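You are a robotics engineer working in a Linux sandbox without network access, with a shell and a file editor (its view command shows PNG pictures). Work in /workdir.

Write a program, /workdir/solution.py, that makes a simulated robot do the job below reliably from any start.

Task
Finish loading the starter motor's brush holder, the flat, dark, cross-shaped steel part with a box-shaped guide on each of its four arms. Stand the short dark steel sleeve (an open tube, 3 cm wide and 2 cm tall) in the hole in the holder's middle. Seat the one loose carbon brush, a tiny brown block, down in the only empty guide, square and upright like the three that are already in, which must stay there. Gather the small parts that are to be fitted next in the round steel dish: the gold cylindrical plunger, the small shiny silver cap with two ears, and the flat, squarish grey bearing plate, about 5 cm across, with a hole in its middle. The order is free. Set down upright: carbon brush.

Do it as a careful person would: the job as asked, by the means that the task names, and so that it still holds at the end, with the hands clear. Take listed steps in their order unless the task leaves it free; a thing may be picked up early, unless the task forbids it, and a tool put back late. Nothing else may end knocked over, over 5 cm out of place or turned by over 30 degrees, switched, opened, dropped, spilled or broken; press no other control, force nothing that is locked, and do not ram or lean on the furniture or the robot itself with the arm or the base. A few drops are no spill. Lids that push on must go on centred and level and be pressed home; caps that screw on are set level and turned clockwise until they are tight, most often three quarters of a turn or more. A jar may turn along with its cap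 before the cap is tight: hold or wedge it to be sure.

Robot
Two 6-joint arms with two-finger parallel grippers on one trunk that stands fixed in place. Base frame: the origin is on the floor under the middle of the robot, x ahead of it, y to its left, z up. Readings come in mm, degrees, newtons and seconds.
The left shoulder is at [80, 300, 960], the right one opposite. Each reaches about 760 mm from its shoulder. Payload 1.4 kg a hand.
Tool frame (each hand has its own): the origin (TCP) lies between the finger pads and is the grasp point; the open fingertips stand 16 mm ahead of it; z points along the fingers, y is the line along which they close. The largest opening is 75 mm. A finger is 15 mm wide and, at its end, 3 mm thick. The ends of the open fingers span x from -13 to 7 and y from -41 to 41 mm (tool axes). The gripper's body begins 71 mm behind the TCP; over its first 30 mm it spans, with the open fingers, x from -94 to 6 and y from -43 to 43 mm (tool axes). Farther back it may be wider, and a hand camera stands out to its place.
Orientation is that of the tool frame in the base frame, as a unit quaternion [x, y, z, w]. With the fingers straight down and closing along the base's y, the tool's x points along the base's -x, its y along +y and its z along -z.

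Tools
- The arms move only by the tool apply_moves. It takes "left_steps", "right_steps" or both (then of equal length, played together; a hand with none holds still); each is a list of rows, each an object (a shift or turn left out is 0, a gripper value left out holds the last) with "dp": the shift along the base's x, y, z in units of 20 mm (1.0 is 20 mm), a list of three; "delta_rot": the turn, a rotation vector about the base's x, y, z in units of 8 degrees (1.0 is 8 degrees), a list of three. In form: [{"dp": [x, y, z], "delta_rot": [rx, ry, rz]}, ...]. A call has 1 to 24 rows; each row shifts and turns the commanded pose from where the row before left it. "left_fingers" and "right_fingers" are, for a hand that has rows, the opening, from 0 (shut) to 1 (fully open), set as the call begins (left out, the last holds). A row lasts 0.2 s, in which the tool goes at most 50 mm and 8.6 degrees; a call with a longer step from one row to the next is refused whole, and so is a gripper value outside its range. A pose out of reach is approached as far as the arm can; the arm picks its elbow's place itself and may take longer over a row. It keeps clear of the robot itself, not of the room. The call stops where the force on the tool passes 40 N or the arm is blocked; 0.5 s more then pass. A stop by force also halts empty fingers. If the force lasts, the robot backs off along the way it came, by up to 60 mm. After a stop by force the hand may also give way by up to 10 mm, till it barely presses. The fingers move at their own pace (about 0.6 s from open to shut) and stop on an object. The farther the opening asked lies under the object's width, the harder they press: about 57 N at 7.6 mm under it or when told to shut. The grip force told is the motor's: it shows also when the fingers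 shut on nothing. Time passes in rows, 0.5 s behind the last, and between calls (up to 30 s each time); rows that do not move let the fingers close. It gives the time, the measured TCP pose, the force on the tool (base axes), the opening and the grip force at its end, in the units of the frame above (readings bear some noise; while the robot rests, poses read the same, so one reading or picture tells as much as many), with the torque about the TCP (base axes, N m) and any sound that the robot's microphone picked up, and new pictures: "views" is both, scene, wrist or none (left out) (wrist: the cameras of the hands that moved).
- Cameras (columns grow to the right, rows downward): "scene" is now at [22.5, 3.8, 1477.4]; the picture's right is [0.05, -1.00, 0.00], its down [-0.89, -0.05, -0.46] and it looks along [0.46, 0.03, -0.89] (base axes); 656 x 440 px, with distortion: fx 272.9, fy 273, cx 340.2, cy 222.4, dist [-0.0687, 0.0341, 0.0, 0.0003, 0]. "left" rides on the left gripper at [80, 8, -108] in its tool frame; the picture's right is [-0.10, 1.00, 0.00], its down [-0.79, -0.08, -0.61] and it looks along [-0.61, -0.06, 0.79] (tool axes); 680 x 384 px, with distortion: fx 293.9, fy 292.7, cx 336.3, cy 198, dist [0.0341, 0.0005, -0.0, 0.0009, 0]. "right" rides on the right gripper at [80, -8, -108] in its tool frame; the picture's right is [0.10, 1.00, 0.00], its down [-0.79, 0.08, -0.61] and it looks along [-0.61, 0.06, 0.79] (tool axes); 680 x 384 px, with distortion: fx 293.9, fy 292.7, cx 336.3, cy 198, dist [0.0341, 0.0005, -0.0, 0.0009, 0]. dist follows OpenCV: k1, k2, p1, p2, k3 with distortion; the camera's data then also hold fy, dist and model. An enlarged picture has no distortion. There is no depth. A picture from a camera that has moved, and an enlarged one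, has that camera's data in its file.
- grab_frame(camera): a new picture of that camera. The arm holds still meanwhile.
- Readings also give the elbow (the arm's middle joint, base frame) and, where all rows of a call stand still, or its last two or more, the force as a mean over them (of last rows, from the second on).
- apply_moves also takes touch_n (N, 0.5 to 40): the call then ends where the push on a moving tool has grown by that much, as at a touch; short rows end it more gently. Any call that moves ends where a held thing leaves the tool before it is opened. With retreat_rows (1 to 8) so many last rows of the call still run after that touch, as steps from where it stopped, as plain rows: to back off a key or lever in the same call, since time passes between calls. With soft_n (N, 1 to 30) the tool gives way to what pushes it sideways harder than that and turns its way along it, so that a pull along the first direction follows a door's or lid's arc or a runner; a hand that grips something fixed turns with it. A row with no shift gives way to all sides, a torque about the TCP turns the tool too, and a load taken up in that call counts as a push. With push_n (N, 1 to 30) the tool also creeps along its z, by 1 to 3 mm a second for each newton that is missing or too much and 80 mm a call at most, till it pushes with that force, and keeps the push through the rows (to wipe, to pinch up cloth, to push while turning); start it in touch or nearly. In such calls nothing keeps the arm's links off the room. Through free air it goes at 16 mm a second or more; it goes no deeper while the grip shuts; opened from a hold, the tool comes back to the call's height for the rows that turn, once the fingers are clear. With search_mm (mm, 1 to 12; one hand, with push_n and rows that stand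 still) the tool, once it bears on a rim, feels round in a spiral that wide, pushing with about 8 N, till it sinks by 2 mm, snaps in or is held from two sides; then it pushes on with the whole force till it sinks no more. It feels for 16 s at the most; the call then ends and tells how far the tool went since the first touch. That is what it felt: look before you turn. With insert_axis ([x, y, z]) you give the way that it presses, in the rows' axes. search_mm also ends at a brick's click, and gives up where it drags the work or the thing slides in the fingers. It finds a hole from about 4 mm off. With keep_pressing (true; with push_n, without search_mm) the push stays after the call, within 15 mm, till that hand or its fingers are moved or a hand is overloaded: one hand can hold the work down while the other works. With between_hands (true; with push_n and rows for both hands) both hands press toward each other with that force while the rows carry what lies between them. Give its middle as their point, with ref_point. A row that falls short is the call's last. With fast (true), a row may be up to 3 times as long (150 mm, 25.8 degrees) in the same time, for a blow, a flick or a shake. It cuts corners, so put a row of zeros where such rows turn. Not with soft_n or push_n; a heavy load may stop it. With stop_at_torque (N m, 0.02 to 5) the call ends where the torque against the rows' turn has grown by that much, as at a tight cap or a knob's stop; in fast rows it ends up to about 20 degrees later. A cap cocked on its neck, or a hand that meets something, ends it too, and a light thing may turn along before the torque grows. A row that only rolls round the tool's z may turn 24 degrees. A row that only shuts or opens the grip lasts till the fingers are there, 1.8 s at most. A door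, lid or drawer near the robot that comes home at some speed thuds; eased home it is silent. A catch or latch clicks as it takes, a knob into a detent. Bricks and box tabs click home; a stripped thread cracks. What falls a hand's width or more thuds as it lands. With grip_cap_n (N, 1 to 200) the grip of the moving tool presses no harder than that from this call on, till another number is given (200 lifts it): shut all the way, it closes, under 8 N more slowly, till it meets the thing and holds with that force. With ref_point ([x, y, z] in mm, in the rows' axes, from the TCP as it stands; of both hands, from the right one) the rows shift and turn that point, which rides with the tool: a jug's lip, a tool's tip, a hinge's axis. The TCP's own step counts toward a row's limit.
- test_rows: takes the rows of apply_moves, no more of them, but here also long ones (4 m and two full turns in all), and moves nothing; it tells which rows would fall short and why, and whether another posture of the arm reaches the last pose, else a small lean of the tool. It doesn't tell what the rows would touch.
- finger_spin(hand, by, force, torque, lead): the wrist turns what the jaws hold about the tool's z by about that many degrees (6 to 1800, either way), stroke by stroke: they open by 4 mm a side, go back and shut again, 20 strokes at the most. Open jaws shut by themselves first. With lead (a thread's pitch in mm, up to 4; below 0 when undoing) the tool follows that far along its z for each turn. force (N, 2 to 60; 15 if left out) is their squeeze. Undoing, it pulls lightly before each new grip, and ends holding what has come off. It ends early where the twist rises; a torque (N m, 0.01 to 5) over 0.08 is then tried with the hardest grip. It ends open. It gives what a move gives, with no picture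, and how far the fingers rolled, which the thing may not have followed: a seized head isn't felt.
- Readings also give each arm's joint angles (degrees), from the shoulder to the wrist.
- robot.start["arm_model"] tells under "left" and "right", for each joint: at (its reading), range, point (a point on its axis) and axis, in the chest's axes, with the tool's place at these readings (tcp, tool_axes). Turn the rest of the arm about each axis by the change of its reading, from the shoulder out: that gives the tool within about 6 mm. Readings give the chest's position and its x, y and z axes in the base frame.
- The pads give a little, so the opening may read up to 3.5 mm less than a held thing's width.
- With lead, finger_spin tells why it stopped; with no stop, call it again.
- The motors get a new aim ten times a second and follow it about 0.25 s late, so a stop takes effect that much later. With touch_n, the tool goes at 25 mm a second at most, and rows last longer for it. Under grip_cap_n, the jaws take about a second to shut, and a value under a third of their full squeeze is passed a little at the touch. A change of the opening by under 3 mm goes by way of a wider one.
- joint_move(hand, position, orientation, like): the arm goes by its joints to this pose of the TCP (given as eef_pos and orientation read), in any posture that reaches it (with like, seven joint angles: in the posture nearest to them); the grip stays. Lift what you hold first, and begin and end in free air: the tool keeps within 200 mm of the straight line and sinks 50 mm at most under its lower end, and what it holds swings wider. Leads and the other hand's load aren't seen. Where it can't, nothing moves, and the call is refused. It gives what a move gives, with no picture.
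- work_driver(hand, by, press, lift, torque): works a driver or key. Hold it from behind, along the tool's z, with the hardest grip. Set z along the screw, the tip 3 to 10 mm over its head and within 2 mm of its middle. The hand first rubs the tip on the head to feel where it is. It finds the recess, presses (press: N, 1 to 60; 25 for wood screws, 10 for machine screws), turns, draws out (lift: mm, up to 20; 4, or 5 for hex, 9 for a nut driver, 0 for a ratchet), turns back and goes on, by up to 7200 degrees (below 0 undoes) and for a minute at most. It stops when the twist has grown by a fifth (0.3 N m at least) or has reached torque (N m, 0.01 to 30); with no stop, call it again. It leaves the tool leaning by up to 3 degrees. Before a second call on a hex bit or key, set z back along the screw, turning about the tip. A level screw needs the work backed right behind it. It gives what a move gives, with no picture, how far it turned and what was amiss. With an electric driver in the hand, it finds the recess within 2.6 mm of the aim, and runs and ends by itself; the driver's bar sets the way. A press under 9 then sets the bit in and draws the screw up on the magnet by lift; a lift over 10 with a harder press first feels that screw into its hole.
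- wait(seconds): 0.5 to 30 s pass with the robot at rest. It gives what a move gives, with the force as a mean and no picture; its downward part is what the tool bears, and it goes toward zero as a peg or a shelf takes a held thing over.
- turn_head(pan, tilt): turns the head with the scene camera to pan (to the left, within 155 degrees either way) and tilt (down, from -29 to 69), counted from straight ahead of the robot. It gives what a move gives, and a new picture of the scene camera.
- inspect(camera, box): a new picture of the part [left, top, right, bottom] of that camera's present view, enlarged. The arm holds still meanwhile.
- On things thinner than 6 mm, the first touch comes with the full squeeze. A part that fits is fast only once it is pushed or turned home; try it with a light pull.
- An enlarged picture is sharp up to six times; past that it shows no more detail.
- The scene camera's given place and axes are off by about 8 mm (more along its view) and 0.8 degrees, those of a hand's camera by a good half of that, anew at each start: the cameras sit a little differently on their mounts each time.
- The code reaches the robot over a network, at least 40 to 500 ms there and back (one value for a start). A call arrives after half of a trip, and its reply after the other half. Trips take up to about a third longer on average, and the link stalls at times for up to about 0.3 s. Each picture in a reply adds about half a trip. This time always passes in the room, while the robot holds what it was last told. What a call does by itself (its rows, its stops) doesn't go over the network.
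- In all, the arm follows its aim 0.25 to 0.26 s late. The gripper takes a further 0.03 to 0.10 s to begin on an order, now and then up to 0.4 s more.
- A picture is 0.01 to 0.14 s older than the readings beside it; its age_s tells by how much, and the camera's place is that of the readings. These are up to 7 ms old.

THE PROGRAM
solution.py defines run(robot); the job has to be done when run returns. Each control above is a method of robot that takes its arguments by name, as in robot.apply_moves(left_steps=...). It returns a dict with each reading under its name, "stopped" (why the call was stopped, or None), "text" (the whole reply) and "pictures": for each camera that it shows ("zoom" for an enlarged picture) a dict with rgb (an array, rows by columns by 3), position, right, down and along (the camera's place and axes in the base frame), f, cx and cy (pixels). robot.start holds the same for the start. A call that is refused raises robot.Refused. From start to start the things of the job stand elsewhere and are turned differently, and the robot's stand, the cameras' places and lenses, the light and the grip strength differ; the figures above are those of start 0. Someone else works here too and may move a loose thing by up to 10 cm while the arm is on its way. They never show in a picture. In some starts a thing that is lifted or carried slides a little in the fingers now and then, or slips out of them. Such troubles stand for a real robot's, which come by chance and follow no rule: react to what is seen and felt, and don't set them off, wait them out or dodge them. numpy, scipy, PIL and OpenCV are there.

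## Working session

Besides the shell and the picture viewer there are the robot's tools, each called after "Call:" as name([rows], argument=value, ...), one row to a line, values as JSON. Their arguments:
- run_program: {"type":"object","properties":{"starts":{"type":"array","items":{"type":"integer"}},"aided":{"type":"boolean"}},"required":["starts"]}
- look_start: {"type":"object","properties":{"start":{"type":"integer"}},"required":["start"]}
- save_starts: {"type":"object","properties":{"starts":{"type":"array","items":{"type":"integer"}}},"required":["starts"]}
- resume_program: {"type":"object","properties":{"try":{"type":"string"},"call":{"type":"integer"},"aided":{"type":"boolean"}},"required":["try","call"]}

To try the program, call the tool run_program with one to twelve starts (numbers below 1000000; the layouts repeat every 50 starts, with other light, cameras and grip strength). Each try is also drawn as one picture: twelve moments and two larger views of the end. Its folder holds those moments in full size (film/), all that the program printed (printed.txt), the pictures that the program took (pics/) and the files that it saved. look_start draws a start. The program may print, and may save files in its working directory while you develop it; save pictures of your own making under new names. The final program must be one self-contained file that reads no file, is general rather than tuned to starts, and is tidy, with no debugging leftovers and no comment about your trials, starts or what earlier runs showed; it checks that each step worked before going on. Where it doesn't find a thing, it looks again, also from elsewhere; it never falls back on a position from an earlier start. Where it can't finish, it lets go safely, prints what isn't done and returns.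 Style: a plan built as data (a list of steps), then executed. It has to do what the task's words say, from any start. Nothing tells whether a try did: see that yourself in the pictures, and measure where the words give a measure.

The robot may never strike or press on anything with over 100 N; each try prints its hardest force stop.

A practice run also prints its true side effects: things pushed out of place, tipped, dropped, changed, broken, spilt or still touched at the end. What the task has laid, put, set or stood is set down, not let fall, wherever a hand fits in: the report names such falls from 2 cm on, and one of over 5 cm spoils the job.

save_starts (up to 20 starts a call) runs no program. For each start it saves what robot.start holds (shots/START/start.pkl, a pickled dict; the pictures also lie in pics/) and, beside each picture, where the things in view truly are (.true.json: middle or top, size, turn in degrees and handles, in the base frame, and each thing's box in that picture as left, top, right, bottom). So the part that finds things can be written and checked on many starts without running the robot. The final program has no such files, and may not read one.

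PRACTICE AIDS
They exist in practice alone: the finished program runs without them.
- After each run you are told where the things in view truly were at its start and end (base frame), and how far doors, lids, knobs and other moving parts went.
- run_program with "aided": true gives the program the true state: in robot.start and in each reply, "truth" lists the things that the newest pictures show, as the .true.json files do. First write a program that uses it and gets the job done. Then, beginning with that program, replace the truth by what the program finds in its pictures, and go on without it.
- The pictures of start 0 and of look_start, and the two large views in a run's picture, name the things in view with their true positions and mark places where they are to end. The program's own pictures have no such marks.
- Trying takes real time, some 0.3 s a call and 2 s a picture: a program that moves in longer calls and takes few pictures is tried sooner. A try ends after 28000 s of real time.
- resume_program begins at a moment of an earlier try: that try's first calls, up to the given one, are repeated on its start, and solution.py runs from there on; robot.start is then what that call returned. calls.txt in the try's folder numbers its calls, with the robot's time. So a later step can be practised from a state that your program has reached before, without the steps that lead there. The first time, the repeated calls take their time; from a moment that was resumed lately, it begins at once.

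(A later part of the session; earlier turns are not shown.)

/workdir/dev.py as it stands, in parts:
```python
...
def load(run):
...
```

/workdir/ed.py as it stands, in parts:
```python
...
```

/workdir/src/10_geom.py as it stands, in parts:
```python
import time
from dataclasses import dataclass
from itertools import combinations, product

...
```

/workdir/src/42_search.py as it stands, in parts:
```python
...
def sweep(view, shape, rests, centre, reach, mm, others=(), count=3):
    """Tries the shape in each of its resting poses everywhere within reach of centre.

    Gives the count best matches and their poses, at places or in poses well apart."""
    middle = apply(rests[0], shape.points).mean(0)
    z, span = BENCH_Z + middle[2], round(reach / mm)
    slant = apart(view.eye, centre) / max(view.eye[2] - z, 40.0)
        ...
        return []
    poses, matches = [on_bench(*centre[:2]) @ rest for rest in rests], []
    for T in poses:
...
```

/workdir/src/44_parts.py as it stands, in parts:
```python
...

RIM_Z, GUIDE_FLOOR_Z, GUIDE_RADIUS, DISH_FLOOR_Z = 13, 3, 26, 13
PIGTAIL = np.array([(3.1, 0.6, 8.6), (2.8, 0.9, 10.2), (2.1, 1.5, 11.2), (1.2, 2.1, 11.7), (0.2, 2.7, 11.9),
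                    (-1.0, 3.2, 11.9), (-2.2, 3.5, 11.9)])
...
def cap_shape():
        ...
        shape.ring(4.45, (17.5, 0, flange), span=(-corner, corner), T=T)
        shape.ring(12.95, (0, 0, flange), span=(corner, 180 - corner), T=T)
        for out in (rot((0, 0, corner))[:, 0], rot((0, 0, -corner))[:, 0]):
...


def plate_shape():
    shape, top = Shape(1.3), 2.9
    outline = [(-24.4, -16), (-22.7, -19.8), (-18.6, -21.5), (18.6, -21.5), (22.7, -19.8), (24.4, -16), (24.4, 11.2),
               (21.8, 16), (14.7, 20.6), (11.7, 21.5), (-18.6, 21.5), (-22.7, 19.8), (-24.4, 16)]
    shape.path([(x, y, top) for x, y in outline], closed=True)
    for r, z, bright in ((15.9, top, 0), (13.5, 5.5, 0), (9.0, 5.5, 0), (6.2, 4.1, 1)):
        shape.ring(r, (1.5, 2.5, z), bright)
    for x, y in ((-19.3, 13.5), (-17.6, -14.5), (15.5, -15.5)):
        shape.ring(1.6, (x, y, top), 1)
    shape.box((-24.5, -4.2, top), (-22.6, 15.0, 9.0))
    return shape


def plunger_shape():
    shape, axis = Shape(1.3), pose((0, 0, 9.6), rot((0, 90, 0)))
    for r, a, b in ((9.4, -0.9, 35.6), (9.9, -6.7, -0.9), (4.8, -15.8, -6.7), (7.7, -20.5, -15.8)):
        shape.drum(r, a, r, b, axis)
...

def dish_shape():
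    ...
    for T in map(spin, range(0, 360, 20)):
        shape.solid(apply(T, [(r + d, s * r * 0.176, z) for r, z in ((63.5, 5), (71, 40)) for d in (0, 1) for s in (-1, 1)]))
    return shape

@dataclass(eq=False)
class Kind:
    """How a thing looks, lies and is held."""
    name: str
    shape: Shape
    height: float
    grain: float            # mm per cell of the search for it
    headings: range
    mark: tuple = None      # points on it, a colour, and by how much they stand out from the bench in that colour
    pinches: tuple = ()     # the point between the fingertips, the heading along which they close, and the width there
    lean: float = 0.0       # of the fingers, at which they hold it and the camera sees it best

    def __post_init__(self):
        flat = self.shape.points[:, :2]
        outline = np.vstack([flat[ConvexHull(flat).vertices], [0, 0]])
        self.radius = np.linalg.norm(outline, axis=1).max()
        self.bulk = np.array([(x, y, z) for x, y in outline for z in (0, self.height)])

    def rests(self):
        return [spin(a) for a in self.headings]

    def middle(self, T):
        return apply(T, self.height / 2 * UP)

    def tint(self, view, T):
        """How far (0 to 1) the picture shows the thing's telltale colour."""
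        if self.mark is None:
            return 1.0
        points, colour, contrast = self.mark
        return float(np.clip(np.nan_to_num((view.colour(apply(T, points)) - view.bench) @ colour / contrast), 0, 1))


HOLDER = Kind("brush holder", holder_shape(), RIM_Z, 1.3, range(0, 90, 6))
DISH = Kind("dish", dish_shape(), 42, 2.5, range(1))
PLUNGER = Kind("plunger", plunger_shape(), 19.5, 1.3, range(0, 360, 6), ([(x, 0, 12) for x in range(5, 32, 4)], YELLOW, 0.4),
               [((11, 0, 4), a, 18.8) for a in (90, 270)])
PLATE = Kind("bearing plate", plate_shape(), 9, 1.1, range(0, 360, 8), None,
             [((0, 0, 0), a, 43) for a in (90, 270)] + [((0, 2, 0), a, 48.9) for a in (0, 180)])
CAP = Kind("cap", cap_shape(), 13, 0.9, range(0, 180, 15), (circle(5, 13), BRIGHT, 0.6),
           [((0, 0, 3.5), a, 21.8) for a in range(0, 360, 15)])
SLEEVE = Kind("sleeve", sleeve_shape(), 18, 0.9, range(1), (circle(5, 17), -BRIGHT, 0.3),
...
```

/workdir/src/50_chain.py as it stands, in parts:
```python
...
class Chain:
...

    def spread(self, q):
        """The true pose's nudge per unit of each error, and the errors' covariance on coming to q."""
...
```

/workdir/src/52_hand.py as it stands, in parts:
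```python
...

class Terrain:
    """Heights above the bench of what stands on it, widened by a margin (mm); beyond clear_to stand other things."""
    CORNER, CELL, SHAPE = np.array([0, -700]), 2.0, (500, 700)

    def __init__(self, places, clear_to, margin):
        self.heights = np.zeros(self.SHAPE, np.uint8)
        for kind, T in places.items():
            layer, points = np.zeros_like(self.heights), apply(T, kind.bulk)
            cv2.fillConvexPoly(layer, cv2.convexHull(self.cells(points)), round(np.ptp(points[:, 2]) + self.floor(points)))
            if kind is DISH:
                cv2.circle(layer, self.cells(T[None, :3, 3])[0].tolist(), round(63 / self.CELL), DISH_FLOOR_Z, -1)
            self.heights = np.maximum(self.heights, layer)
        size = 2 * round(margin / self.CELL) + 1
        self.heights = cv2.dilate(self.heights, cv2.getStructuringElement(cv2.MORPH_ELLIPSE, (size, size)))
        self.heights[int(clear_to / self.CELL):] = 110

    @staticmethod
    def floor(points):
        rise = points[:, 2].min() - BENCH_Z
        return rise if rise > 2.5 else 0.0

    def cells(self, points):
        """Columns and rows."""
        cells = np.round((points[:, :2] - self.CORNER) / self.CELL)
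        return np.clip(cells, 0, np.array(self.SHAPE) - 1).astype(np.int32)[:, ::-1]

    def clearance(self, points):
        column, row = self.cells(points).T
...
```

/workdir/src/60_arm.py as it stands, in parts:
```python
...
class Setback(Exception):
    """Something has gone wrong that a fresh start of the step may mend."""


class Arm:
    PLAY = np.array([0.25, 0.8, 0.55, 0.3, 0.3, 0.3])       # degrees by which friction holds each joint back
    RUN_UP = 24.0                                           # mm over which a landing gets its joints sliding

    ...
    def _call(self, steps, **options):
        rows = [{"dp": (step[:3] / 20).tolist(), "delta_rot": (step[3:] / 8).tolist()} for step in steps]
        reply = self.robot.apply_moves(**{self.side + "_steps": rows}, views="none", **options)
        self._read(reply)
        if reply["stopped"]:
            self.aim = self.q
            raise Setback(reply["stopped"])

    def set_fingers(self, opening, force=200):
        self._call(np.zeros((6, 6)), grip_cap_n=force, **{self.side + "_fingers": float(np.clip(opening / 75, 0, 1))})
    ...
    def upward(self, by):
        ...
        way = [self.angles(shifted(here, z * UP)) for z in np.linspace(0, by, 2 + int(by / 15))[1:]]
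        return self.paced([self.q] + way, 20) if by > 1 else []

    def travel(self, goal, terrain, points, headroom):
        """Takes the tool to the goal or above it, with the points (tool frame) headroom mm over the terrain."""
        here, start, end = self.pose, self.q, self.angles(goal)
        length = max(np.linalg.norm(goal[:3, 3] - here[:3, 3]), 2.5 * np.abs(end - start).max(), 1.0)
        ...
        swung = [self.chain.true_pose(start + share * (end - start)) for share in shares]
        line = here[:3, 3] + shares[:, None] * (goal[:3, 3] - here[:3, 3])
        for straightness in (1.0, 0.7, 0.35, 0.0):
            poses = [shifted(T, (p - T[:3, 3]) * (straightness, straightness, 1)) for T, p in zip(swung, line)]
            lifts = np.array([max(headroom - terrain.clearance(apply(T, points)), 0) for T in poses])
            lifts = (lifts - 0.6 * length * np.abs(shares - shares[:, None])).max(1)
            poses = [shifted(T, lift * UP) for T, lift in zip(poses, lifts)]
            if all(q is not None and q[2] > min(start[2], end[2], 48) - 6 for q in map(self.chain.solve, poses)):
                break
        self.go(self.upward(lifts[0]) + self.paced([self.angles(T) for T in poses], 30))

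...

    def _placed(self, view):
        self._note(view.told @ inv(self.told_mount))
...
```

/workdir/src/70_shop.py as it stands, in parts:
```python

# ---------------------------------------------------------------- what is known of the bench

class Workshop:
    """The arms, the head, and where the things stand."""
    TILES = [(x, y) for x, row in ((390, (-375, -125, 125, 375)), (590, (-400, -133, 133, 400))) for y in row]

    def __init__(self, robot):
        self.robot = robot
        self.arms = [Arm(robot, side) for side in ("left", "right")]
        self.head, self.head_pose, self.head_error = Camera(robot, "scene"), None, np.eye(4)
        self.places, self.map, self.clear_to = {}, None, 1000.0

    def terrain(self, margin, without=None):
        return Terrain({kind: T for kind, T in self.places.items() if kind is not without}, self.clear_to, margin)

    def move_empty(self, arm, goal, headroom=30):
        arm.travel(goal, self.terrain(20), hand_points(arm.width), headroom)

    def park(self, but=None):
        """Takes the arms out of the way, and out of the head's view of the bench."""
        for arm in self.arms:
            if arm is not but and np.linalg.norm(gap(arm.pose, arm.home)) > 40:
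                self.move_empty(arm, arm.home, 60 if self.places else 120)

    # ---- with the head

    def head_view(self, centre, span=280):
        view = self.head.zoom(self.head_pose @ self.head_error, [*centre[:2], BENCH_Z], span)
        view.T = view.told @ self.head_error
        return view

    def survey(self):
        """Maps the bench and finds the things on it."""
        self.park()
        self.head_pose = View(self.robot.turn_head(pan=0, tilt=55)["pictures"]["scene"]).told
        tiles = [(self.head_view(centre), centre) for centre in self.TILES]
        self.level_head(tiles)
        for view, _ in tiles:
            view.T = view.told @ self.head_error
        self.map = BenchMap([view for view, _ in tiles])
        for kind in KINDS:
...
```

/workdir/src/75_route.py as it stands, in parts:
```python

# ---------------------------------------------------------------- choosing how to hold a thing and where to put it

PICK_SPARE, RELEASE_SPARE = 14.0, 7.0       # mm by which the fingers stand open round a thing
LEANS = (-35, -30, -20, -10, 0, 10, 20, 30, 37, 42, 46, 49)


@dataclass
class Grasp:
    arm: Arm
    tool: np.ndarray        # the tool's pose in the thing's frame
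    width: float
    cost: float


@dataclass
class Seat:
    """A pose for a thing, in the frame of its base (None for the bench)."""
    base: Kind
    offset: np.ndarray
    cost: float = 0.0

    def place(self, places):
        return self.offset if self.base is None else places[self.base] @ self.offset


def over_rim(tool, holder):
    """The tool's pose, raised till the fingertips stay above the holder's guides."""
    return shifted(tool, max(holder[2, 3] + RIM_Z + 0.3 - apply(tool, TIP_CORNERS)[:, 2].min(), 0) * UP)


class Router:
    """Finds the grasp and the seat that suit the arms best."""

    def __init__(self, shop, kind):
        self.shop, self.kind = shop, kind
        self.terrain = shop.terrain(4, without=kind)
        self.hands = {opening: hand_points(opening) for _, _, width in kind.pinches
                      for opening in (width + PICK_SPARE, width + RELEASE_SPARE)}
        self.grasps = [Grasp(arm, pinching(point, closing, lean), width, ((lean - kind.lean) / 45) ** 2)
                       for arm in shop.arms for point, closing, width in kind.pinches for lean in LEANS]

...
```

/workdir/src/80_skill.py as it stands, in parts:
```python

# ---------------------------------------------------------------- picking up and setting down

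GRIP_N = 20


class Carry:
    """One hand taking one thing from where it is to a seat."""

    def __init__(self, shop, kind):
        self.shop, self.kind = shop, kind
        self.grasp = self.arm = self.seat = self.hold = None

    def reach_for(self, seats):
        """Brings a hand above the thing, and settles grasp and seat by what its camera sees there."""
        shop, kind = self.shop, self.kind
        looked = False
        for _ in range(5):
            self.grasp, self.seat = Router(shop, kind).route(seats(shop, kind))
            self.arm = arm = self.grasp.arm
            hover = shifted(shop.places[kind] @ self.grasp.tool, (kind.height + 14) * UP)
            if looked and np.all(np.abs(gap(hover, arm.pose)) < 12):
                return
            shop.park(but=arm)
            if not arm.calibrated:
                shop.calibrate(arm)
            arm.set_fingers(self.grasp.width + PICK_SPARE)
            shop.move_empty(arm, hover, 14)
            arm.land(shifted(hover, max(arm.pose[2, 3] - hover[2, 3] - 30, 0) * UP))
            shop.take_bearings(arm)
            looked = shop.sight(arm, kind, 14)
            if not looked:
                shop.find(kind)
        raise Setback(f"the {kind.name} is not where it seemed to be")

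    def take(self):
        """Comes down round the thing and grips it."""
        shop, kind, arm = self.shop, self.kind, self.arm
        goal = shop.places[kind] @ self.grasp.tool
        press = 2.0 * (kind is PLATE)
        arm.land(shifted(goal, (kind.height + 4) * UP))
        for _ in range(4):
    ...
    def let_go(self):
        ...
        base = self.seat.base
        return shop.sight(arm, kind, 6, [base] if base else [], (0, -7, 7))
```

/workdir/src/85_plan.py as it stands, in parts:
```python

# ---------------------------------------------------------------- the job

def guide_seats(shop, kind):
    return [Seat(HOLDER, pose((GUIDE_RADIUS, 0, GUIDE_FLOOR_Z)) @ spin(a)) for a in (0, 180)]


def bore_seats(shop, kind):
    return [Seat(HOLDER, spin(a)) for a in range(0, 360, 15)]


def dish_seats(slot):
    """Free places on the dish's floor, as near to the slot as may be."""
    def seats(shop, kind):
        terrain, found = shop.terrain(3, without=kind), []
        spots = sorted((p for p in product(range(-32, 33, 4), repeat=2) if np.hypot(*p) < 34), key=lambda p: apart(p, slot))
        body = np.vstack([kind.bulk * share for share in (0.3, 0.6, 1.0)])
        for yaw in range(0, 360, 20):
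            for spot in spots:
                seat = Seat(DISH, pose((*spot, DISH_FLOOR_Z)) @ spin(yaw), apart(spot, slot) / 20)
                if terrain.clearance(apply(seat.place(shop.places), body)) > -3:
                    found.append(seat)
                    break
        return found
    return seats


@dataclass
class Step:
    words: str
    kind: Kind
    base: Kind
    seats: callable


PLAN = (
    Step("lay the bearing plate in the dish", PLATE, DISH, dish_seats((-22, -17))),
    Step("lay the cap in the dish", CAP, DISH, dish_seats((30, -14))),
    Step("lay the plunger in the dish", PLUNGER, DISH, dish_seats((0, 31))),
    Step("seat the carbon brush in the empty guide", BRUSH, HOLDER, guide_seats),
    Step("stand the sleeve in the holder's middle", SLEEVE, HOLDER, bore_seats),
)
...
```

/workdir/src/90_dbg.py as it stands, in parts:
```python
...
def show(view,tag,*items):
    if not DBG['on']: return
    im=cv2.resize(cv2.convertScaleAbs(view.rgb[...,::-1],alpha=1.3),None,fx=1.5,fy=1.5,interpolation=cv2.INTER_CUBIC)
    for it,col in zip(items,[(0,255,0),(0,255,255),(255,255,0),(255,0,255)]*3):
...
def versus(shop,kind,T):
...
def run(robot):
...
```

```bash
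cd /workdir && cp -r src src_ctx4 && cat > /tmp/p.py <<'E'
from ed import *
# ---- search
sub('src/42_search.py',
('''    """Tries the shape in each of its resting poses everywhere within reach of centre.
''','''    """Tries the shape in each of its resting poses everywhere within reach of centre, on a floor at that height.
'''),
("z, span = BENCH_Z + middle[2], round(reach / mm)","z, span = centre[2] + middle[2], round(reach / mm)"),
("poses, matches = [on_bench(*centre[:2]) @ rest for rest in rests], []","poses, matches = [shifted(rest, centre) for rest in rests], []"))
# ---- parts
sub('src/44_parts.py',
('''    shape.ring(12.95, (0, 0, flange), span''','''    shape.ring(12.95, (0, 0, flange), span''')) if False else None
between('src/44_parts.py','def plate_shape():','def plunger_shape():','''def plate_shape():
    shape, top = Shape(1.3), 2.9
    outline = [(-24.4, -16), (-22.7, -19.8), (-18.6, -21.5), (18.6, -21.5), (22.7, -19.8), (24.4, -16), (24.4, 11.2),
               (21.8, 16), (14.7, 20.6), (11.7, 21.5), (-18.6, 21.5), (-22.7, 19.8), (-24.4, 16)]
    shape.solid([(x, y, z) for x, y in outline for z in (0.05, top - 0.05)])
    for z in (0, top):
        shape.path([(x, y, z) for x, y in outline], closed=True)
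        for x, y in ((-19.3, 13.5), (-17.6, -14.5), (15.5, -15.5)):
            shape.ring(1.6, (x, y, z), 1)
    for r, z, bright in ((15.9, top, 0), (13.5, 5.5, 0), (9.0, 5.5, 0), (6.2, 4.1, 1), (6.2, 0, 1)):
        shape.ring(r, (1.5, 2.5, z), bright)
    shape.box((-24.5, -4.2, top), (-22.6, 15.0, 9.0))
    return shape


''')
sub('src/44_parts.py',("((63.5, 5), (71, 40))","((63.5, 5), (70, 37))"))
s=open('src/44_parts.py').read()
s=s[:s.index('@dataclass(eq=False)\nclass Kind')]+'''@dataclass(eq=False)
class Lie:
    """A way of resting on a floor. Its own frame is level, on the floor under the thing's middle."""
    headings: range         # those that look different
    pinches: list = ()      # the point between the fingertips, the heading along which they close, and the width there
    tilt: tuple = (0, 0, 0)     # the thing's turn from upright
    rise: float = None          # of its middle over the floor, if it isn't upright


@dataclass(eq=False)
class Kind:
    """How a thing looks, lies and is held. The first of its lies is upright."""
    name: str
    shape: Shape
    height: float
    grain: float            # mm per cell of the search for it
    lies: list
    mark: tuple = None      # points on it, a colour, and by how much they stand out from the bench in that colour
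    lean: float = 0.0       # of the fingers, at which they hold it and the camera sees it best

    def __post_init__(self):
        flat = self.shape.points[:, :2]
        outline = np.vstack([flat[ConvexHull(flat).vertices], [0, 0]])
        self.radius = np.linalg.norm(outline, axis=1).max()
        self.bulk = np.array([(x, y, z) for x, y in outline for z in (0, self.height)])

    def middle(self, T):
        return apply(T, self.height / 2 * UP)

    def resting(self, lie):
        """The thing's pose in the frame of the lie."""
        return pose((lie.rise or self.height / 2) * UP, rot(lie.tilt)) @ pose(-self.height / 2 * UP)

    def rests(self, facing=0.0):
        return [spin(facing + a) @ self.resting(lie) for lie in self.lies for a in lie.headings]

    def lie(self, T):
        """The lie that is nearest to the pose."""
        return min(self.lies, key=lambda lie: angle_between(rot(lie.tilt)[2], T[2, :3]))

    def footing(self, T):
        """The level frame of that lie."""
        T = T @ inv(self.resting(self.lie(T)))
        return pose(T[:3, 3], rot((0, 0, heading(T[:3, 0]))))

    def settled(self, T, floor):
        """The pose in which it comes to rest from T on a floor of that height."""
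        footing = self.footing(T)
        return shifted(footing, (floor - footing[2, 3]) * UP) @ self.resting(self.lie(T))

    def tint(self, view, T):
        """How far (0 to 1) the picture shows the thing's telltale colour; the dish mirrors too much for it to tell."""
        if self.mark is None or self.footing(T)[2, 3] > BENCH_Z + 8:
            return 1.0
        points, colour, contrast = self.mark
        return float(np.clip(np.nan_to_num((view.colour(apply(T, points)) - view.bench) @ colour / contrast), 0, 1))


def pinches(point, closings, width):
    return [(point, closing, width) for closing in closings]


ALL_ROUND, LENGTHWISE, CROSSWISE = range(0, 360, 15), (0, 180), (90, 270)
PLATE_PINCHES = pinches((0, 0, 0), CROSSWISE, 43) + pinches((0, 2, 0), LENGTHWISE, 48.9)

HOLDER = Kind("brush holder", holder_shape(), RIM_Z, 1.3, [Lie(range(-42, 48, 6))])
DISH = Kind("dish", dish_shape(), 42, 2.5, [Lie(range(1))])
PLUNGER = Kind("plunger", plunger_shape(), 19.5, 1.3, [Lie(range(0, 360, 6), pinches((11, 0, 4), CROSSWISE, 18.8))],
               ([(x, 0, 12) for x in range(5, 32, 4)], YELLOW, 0.4))
PLATE = Kind("bearing plate", plate_shape(), 9, 1.1,
             [Lie(range(0, 360, 8), PLATE_PINCHES), Lie(range(0, 360, 8), PLATE_PINCHES, (0, 174, 0), 2.1)])
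CAP = Kind("cap", cap_shape(), 13, 0.9, [Lie(range(-90, 90, 15), pinches((0, 0, 3.5), ALL_ROUND, 21.8))],
           (circle(5, 13), BRIGHT, 0.6))
SLEEVE = Kind("sleeve", sleeve_shape(), 18, 0.9, [Lie(range(1), pinches((0, 0, 13.2), ALL_ROUND, 30.6))],
              (circle(5, 17), -BRIGHT, 0.3), -25)
BRUSH = Kind("carbon brush", brush_shape(), 13, 0.6, [Lie(ALL_ROUND, pinches((0, 0, 4.5), LENGTHWISE + CROSSWISE, 11.5))],
             (PIGTAIL, RED, 0.45), -30)
KINDS = (HOLDER, DISH, PLUNGER, PLATE, CAP, SLEEVE, BRUSH)


def recognise(kind, windows, reach, facing=0.0, slack=(0.3, 0.3), others=(), count=4, allowed=lambda T: True):
    """The best fit of the kind within reach of the centre of any window (view, point on a floor), and that view.

    slack is the doubt about its height (mm) and tilt (degrees). The score counts the telltale colour in."""
    hits, rests = [], kind.rests(facing)
    for view, centre in windows:
        mm = max(kind.grain, 0.9 / view.scale(centre))
        found = sweep(view, kind.shape, rests, centre, reach, mm, others, count * len(kind.lies))
        hits += [(match * (0.5 + kind.tint(view, T)), T, view, mm) for match, T in found if allowed(T)]
    best = Fit(np.eye(4), 0.0, 0.0), None
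    for _, T, view, mm in sorted(hits, key=lambda hit: -hit[0])[:3 * count * len(kind.lies)]:
        fit = fit_shape(view, kind.shape, T, (5, 5, *slack, slack[1], 8), mm * np.array([1.6, 1.2, 1, 0.7, 0.5]), others)
        fit.score *= 0.4 + 0.6 * kind.tint(view, fit.T)
        if fit.score > best[0].score:
            best = fit, view
    return best
'''
open('src/44_parts.py','w').write(s)
E
python /tmp/p.py && cat ed.py && cat > t25.py <<'E'
# in-dish / post-release sights from run 014 checkpoints
from dev import *
import re,sys
def at_cp(run,n,L):
    c=pickle.load(open(f'runs/{run}/cp{n}.pkl','rb'));name,kw,r=L[n];side=kw['camera'];s=c['arms'][side=='right']
    C=Chain(L[0][2],side);C.error=s['error'];v=View(r['pictures']['zoom']);P=C.true_pose(s['q']);v.T=P@s['mount']
    return v,{k:c['places'][k.name] for k in KINDS if k.name in c['places']},(finger_solids(s['width']),P)
if __name__=='__main__':
  ims=[]
  for run in sorted(os.listdir('runs')):
    if not run.startswith('014'):continue
    L=load(run+'/')if 0 else None
    L=pickle.load(open(f'runs/{run}/log.pkl','rb'));out=[]
    for l in open(f'runs/{run}/notes.txt'):
        m=re.match(r' *(\d+) DONE lay the (.*) in the dish',l)
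        if not m or not os.path.exists(f'runs/{run}/cp{m[1]}.pkl'):continue
        n=int(m[1]);kind=[k for k in KINDS if k.name==m[2]][0]
        for p in L[n][2]['pictures'].values():p['rgb']=cv2.imdecode(p['rgb'],1)
        v,pl,f=at_cp(run,n,L);F=kind.footing(pl[kind]);o=[f,(DISH.shape,pl[DISH])]
        fit,_=recognise(kind,[(v,F[:3,3])],8,heading(F[:3,0]),(1.5,1),o)
        out.append(f"{kind.name[-5:]} {fit.score:.2f} {gap(fit.T,pl[kind])[[0,1,2,5]].round(0)}")
        if kind is CAP: ims.append(cv2.resize(draw(v,[(kind.shape,fit.T,o)],1,gain=1),None,fx=.62,fy=.62))
    print(run[4:],*out)
  cv2.imwrite('v/a.png',np.vstack([np.hstack(ims[i:i+3]) for i in range(0,len(ims)-2,3)]))
E
python t25.py
```

```text
Traceback (most recent call last):
  File "/tmp/p.py", line 3, in <module>
    sub('src/42_search.py',
    ~~~^^^^^^^^^^^^^^^^^^^^
  File "/workdir/ed.py", line 2, in sub
    f='/workdir/src/'+f;s=open(f).read()
                          ~~~~^^^
FileNotFoundError: [Errno 2] No such file or directory: '/workdir/src/src/42_search.py'
python3.13: can't open file '/workdir/t25.py': [Errno 2] No such file or directory
```

View /workdir/v/a.png

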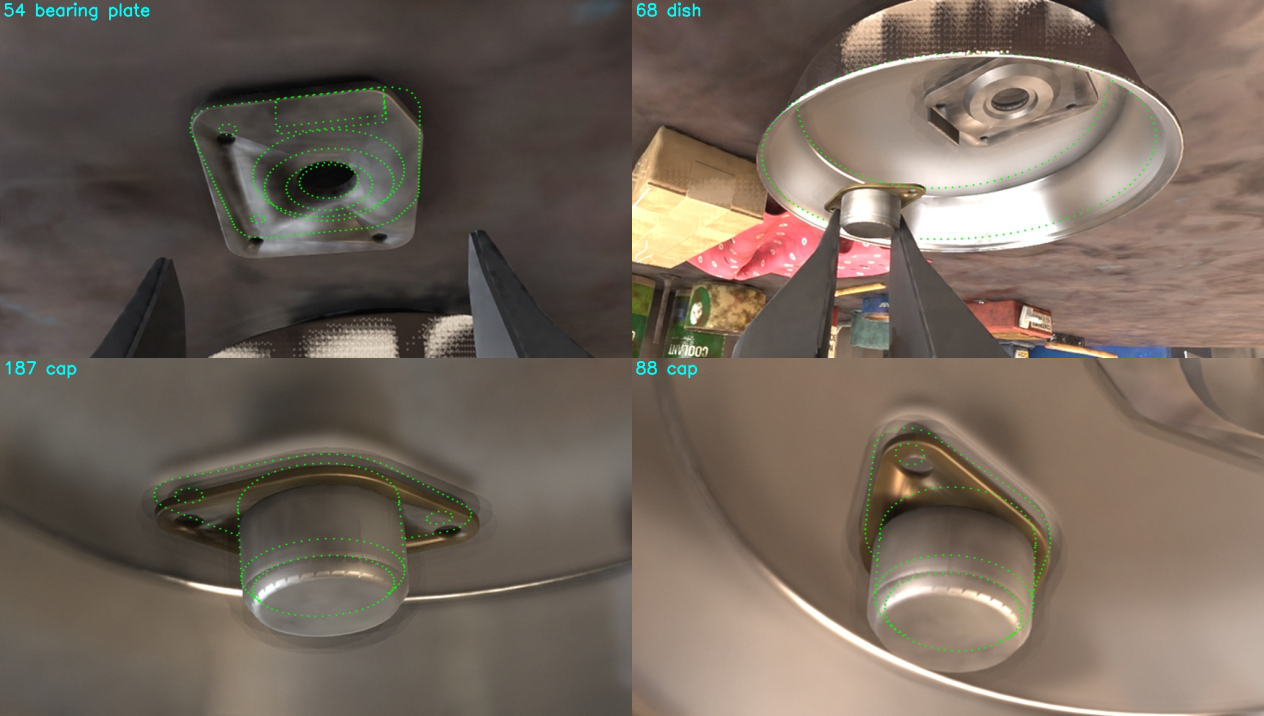

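```bash
cd /workdir && cat ed.py && sed -i "s#sub('src/#sub('#; s#between('src/#between('#" /tmp/p.py && python /tmp/p.py && grep -n "def plate_shape\|def plunger_shape" src/44_parts.py; cat > t25.py <<'E'
# in-dish / post-release sights from run 014 checkpoints
from dev import *
import re,sys
def at_cp(run,n,L):
    c=pickle.load(open(f'runs/{run}/cp{n}.pkl','rb'));name,kw,r=L[n];side=kw['camera'];s=c['arms'][side=='right']
    for p in [*L[0][2]['pictures'].values(),*r['pictures'].values()]:
        if p['rgb'].ndim<3:p['rgb']=cv2.imdecode(p['rgb'],1)
    C=Chain(L[0][2],side);C.error=s['error'];v=View(r['pictures']['zoom']);P=C.true_pose(s['q']);v.T=P@s['mount']
    return v,{k:c['places'][k.name] for k in KINDS if k.name in c['places']},(finger_solids(s['width']),P)
if __name__=='__main__':
  ims=[]
  for run in sorted(os.listdir('runs')):
    if not run.startswith('014'):continue
    L=pickle.load(open(f'runs/{run}/log.pkl','rb'));out=[]
    for l in open(f'runs/{run}/notes.txt'):
        m=re.match(r' *(\d+) DONE lay the (.*) in the dish',l)
        if not m or not os.path.exists(f'runs/{run}/cp{m[1]}.pkl'):continue
        n=int(m[1]);kind=[k for k in KINDS if k.name==m[2]][0]
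        v,pl,f=at_cp(run,n,L);F=kind.footing(pl[kind]);o=[f,(DISH.shape,pl[DISH])]
        fit,_=recognise(kind,[(v,F[:3,3])],8,heading(F[:3,0]),(1.5,1),o)
        out.append(f"{kind.name[-5:]} {fit.score:.2f} {gap(fit.T,pl[kind])[[0,1,2,5]].round().astype(int)}")
        if kind is CAP: ims.append(cv2.resize(draw(v,[(kind.shape,fit.T,o)],1,gain=1),None,fx=.62,fy=.62))
    print(run[4:],*out)
  cv2.imwrite('v/b.png',np.vstack([np.hstack(ims[i:i+3]) for i in range(0,len(ims)-2,3)]))
E
python t25.py
```

```text
def sub(f,*pairs):
    f='/workdir/src/'+f;s=open(f).read()
    for a,b in pairs:
        assert s.count(a)==1,(f,s.count(a),a);s=s.replace(a,b)
    open(f,'w').write(s)
def between(f,a,b,new):
    f='/workdir/src/'+f;s=open(f).read();i=s.index(a);j=s.index(b,i+1) if b else len(s)
    open(f,'w').write(s[:i]+new+s[j:])
74:def plate_shape():
89:def plunger_shape():
start10 plate 0.53 [ 0  0  0  0] cap 0.64 [ 0  1  1  0] unger 0.59 [ 0  0  0  0]
start11 plate 0.53 [ 0  0  0  0] cap 0.64 [ 0  0  0  0] unger 0.58 [ 0  0  0  0]
start12 plate 0.63 [ 0  0  0  0] cap 0.61 [ 0  1  0  0] unger 0.60 [ 0  0  0  0]
start13 cap 0.49 [-1  0  1  0] unger 0.50 [-1  1  1  0]
start14 plate 0.53 [ 0  0  0  0] cap 0.28 [ 8  3  0  3] unger 0.60 [ 0  0  0  0]
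start15 plate 0.62 [ 0  0  0  0]
start16
start17 cap 0.44 [ 5 -1  0 17] unger 0.57 [ 0  0  0  0]
start4 plate 0.60 [ 0  0  0  0] cap 0.66 [ 0  0  0  0] unger 0.61 [ 0  0  0  0]
start7 plate 0.55 [ 0  0  1  0] cap 0.17 [  9   8   1 -17] unger 0.64 [-1  0  1  0]
start8 plate 0.48 [ 0  0  0  0] cap 0.62 [-1  0  0 -1] unger 0.59 [-3  1  2  0]
start9 plate 0.39 [-1  0  0 -1] cap 0.44 [ 5  2  0  0] unger 0.60 [ 0  0  0  0]
```

View /workdir/v/b.png

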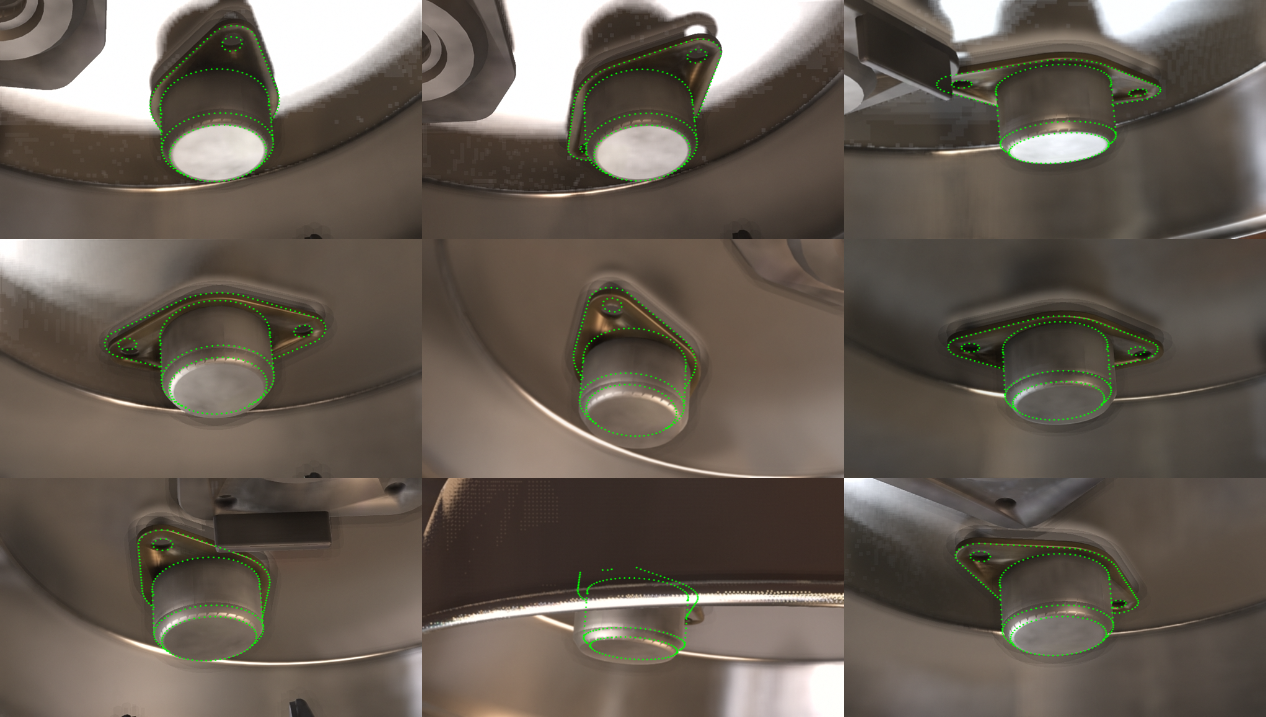

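```bash
cd /workdir && cat > /tmp/p.py <<'E'
from ed import *
sub('50_chain.py',
('''    def spread(self, q):''','''    def strain(self, tool):
        """Grows as the joints near their limits on coming down to that pose; infinite if the arm doesn't get there."""
        q = self.solve(tool) if apart(tool[:3, 3], self.points[0]) < 700 else None
        if self.room(q) < 3:
            return np.inf
        room = min(self.room(q), self.room(self.solve(shifted(tool, 55 * UP))))
        return np.inf if room < 3 else 2 * np.exp(-room / 6) + np.exp((46 - q[2]) / 7)

    def spread(self, q):'''))
between('52_hand.py','class Terrain:','    def cells(self','''class Terrain:
    """Heights above the bench of what stands on it, widened by a margin (mm); beyond clear_to stand other things."""
    CORNER, CELL, SHAPE = np.array([0, -700]), 2.0, (500, 700)

    def __init__(self, places, clear_to, margin):
        self.heights = np.zeros(self.SHAPE, np.uint8)
        for kind, T in places.items():
            layer, points = np.zeros_like(self.heights), apply(T, kind.bulk)
            floor = BENCH_Z if kind in BASES else min(BENCH_Z, points[:, 2].min())
            top = kind.height if kind in BASES else points[:, 2].max() - floor
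            cv2.fillConvexPoly(layer, cv2.convexHull(self.cells(points)), round(top))
            if kind is DISH:
                self.disc(layer, T, 63, DISH_FLOOR_Z)
            self.heights = np.maximum(self.heights, layer)
        size = 2 * round(margin / self.CELL) + 1
        self.heights = cv2.dilate(self.heights, cv2.getStructuringElement(cv2.MORPH_ELLIPSE, (size, size)))
        self.heights[int(clear_to / self.CELL):] = 110

    def disc(self, layer, T, radius, height):
        return cv2.circle(layer, self.cells(T[None, :3, 3])[0].tolist(), round(radius / self.CELL), round(height), -1)

    def allowing_for(self, kind, T, shift):
        """Makes room for a thing that may stand up to shift mm from T."""
        self.heights = np.maximum(self.heights, self.disc(np.zeros_like(self.heights), T, kind.radius + shift, kind.height))
        return self

''')
sub('52_hand.py',('''            floor = BENCH_Z if kind in BASES else min(BENCH_Z, points[:, 2].min())
            top = kind.height if kind in BASES else points[:, 2].max() - floor
            cv2.fillConvexPoly(layer, cv2.convexHull(self.cells(points)), round(top))
''','''            top = kind.height if kind in BASES else points[:, 2].max() - BENCH_Z
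            cv2.fillConvexPoly(layer, cv2.convexHull(self.cells(points)), round(top))
'''))
sub('44_parts.py',('KINDS = (HOLDER, DISH, PLUNGER, PLATE, CAP, SLEEVE, BRUSH)\n','BASES = (HOLDER, DISH)\nKINDS = BASES + (PLUNGER, PLATE, CAP, SLEEVE, BRUSH)\n'))
sub('60_arm.py',
('''that a fresh start of the step may mend."""
''','''that a fresh start of the step may mend."""


class DeadEnd(Setback):
    """The step can't be done as things now stand."""
'''),
('''        reply = self.robot.apply_moves(**{self.side + "_steps": rows}, views="none", **options)
''','''        try:
            reply = self.robot.apply_moves(**{self.side + "_steps": rows}, views="none", **options)
        except self.robot.Refused as refusal:
            raise Setback(f"a move was refused: {refusal}") from refusal
'''),
('''    def set_fingers(self''','''    def rest(self):
        self._call(np.zeros((6, 6)))

    def set_fingers(self'''),
('''        line = here[:3, 3] + shares[:, None] * (goal[:3, 3] - here[:3, 3])
        for straightness in (1.0, 0.7, 0.35, 0.0):
            poses = [shifted(T, (p - T[:3, 3]) * (straightness, straightness, 1)) for T, p in zip(swung, line)]
''','''        direct = [nudged(here, share * gap(goal, here)) for share in shares]
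        for straight, level in ((1, 1), (0.5, 1), (1, 0), (0.7, 0), (0.35, 0), (0, 0)):
            poses = [nudged(T, gap(D, T) * (straight, straight, 1, level, level, level)) for T, D in zip(swung, direct)]
'''),
('''            if all(q is not None and q[2] > min(start[2], end[2], 48) - 6 for q in map(self.chain.solve, poses)):
                break
''','''            way = [self.chain.solve(T) for T in poses]
            if all(q is not None and q[2] > min(start[2], end[2], 48) - 6 for q in way):
                if not level or (min(map(self.chain.room, way)) > 0 and np.abs(np.diff(way, axis=0)).max() < 12):
                    break
'''),
('''        return self.paced([self.q] + way, 20) if by > 1 else []
''','''        return self.paced([self.q] + way, 20) if by > 1 else []

    def rise(self, by):
        self.go(self.upward(by))
'''),
('''    def _placed(self, view):''','''    def settle_on(self, goal, hover, press, near):
        """Lands on the goal, or press mm below it, till the miss is near enough (mm across, mm up or down).

        Landings in free air, hover mm higher, teach it the friction's share. Tells whether it got there."""
        for attempt in range(1, 9):
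            heed = max(1 / attempt, 0.35)
            if press or attempt == 1:
                self.land(shifted(goal, hover * UP), heed)
            self.land(shifted(goal, -press * UP), 0 if press else min(heed, 0.5))
            miss = gap(self.pose, goal)
            note("  settle miss", miss)  #dbg
            if np.hypot(*miss[:2]) < near[0] and -press - near[1] < miss[2] < near[1]:
                return True
        return False

    def _placed(self, view):'''))
open('src/70_shop.py','w').write('''
# ---------------------------------------------------------------- what is known of the bench

class Workshop:
    """The arms, the head, and where the things stand."""
    TILES = [(x, y) for x, row in ((390, (-375, -125, 125, 375)), (590, (-400, -133, 133, 400))) for y in row]
    SEEN, SURE = 0.25, 0.4      # scores of a fit that bear out a thing where it is expected, and anywhere

    def __init__(self, robot):
        self.robot = robot
        self.arms = [Arm(robot, side) for side in ("left", "right")]
        self.head, self.head_pose, self.head_error = Camera(robot, "scene"), None, np.eye(4)
        self.map, self.clear_to = None, 0.0
        self.places = {}        # the pose of each thing when it was last seen
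        self.inside = {}        # the base that a thing lies in
        self.missing = {}       # for each thing that may be anywhere, the spot to look at first
        self.stale = True       # whether the whole bench has to be looked over anew

    def known(self, without=None):
        return {kind: T for kind, T in self.places.items() if kind is not without and kind not in self.missing}

    def terrain(self, margin, without=None):
        return Terrain(self.known(without), self.clear_to or 1000, margin)

    def base_at(self, kind, point):
        """The base that a thing of that kind lies in or on, if its middle is over the point."""
        bases = [base for base in BASES if base in self.known() and KINDS.index(base) < KINDS.index(kind)]
        return next((base for base in bases if apart(point, self.places[base][:3, 3]) < 0.85 * base.radius), None)

    def floor_at(self, kind, point):
        """The point, at the height at which the thing would rest there."""
        rises = {None: 0, DISH: DISH_FLOOR_Z, HOLDER: {BRUSH: GUIDE_FLOOR_Z, SLEEVE: 0}.get(kind, RIM_Z)}
        return np.array([*point[:2], BENCH_Z + rises[self.base_at(kind, point)]])

    def put(self, kind, T):
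        """Notes where the thing is; what lies in it has moved with it."""
        for other, base in self.inside.items():
            if base is kind:
                self.places[other] = T @ inv(self.places[kind]) @ self.places[other]
        self.places[kind], self.inside[kind] = T, self.base_at(kind, kind.middle(T))
        self.missing.pop(kind, None)
        self.clear_to = max(self.clear_to, apply(T, kind.bulk)[:, 0].max() + 25)

    def lose(self, kind):
        self.missing[kind], self.inside[kind] = kind.middle(self.places[kind]), None

    def move_empty(self, arm, goal):
        """Takes an empty hand to the goal or above it, high enough to pass the dish wherever that may be."""
        terrain = self.terrain(20).allowing_for(DISH, np.eye(4), 2000)
        arm.travel(goal, terrain, hand_points(arm.width), 14 if self.places else 80)

    def park(self, but=None):
        """Takes the arms out of the way, and out of the head's view of the bench."""
        for arm in self.arms:
            if arm is not but and np.linalg.norm(gap(arm.pose, arm.home)) > 40:
                self.move_empty(arm, arm.home)

    def make_sure_of(self, *kinds):
        if self.stale:
            self.survey()
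        for kind in kinds:
            if kind in self.missing:
                self.find(kind)

    # ---- with the head

    def head_view(self, centre, span=280):
        view = self.head.zoom(self.head_pose @ self.head_error, [*centre[:2], BENCH_Z], span)
        view.T = view.told @ self.head_error
        return view

    def survey(self):
        """Looks over the whole bench for all the things; the first time, it also maps the bench."""
        self.park()
        if self.map is None:
            self.head_pose = View(self.robot.turn_head(pan=0, tilt=55)["pictures"]["scene"]).told
        views = [self.head_view(centre) for centre in self.TILES]
        windows = [(view, np.array([x + dx, y + dy, BENCH_Z])) for view, (x, y) in zip(views, self.TILES)
                   for dx, dy in product((-50, 50), (-65, 65))]
        if self.map is None:
            self.level_head(windows)
            for view in views:
                view.T = view.told @ self.head_error
            self.map = BenchMap(views)
        for kind in KINDS:
            self.spot(kind, windows)
        self.stale = False

    def level_head(self, windows):
        """Corrects the head camera's height and tilt by the holder, which is flat and of known size."""
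        fit, _ = recognise(HOLDER, windows, 70, count=2)
        if fit.score > self.SEEN:
            view = self.head_view(fit.p, 200)
            fit = fit_shape(view, HOLDER.shape, fit.T, (20, 20, 15, 1, 1, 5), (1.5, 1, 1, 1, 0.7, 0.7, 0.7, 0.7))
            righting = pose(view.eye, rot(np.degrees(np.cross(fit.T[:3, 2], UP)))) @ pose(-view.eye)
            righting[2, 3] += BENCH_Z - apply(righting, fit.p)[2]
            self.head_error = inv(view.told) @ righting @ view.T
            note("head", fit.score, gap(view.told @ self.head_error, view.told))  #dbg

    def vacant(self, kind, T, floor):
        """Whether the thing can rest at T on a floor of that height, without being one of the others."""
        middle, larger = kind.middle(T), KINDS[len(BASES):KINDS.index(kind)]
        taken = [(other.middle(at), other.radius / 2) for other, at in self.known().items() if other in larger]
        if kind is BRUSH:
            taken += [((self.places[HOLDER] @ spin(a) @ GUIDE)[:3, 3], 12) for a in (90, 180, 270)]
        return self.floor_at(kind, middle)[2] == floor and all(apart(middle, p) > r for p, r in taken)

    def facing(self, kind):
        return heading(kind.footing(self.places[kind])[:3, 0]) if kind in self.places else 0.0

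    def spot(self, kind, windows):
        """Looks for the thing on the bare bench in the head's pictures; where they leave a doubt, it is missing."""
        fit, view = recognise(kind, windows, 70, self.facing(kind), count=4 if kind is BRUSH else 2,
                              allowed=lambda T: self.vacant(kind, T, BENCH_Z))
        note("spot", kind.name, round(fit.score, 2), fit.p, round(fit.yaw), lie_no(kind, fit.T), versus(self, kind, fit.T))  #dbg
        stored = self.inside.get(kind) is not None
        if fit.score > self.SURE and not stored and kind not in self.missing:
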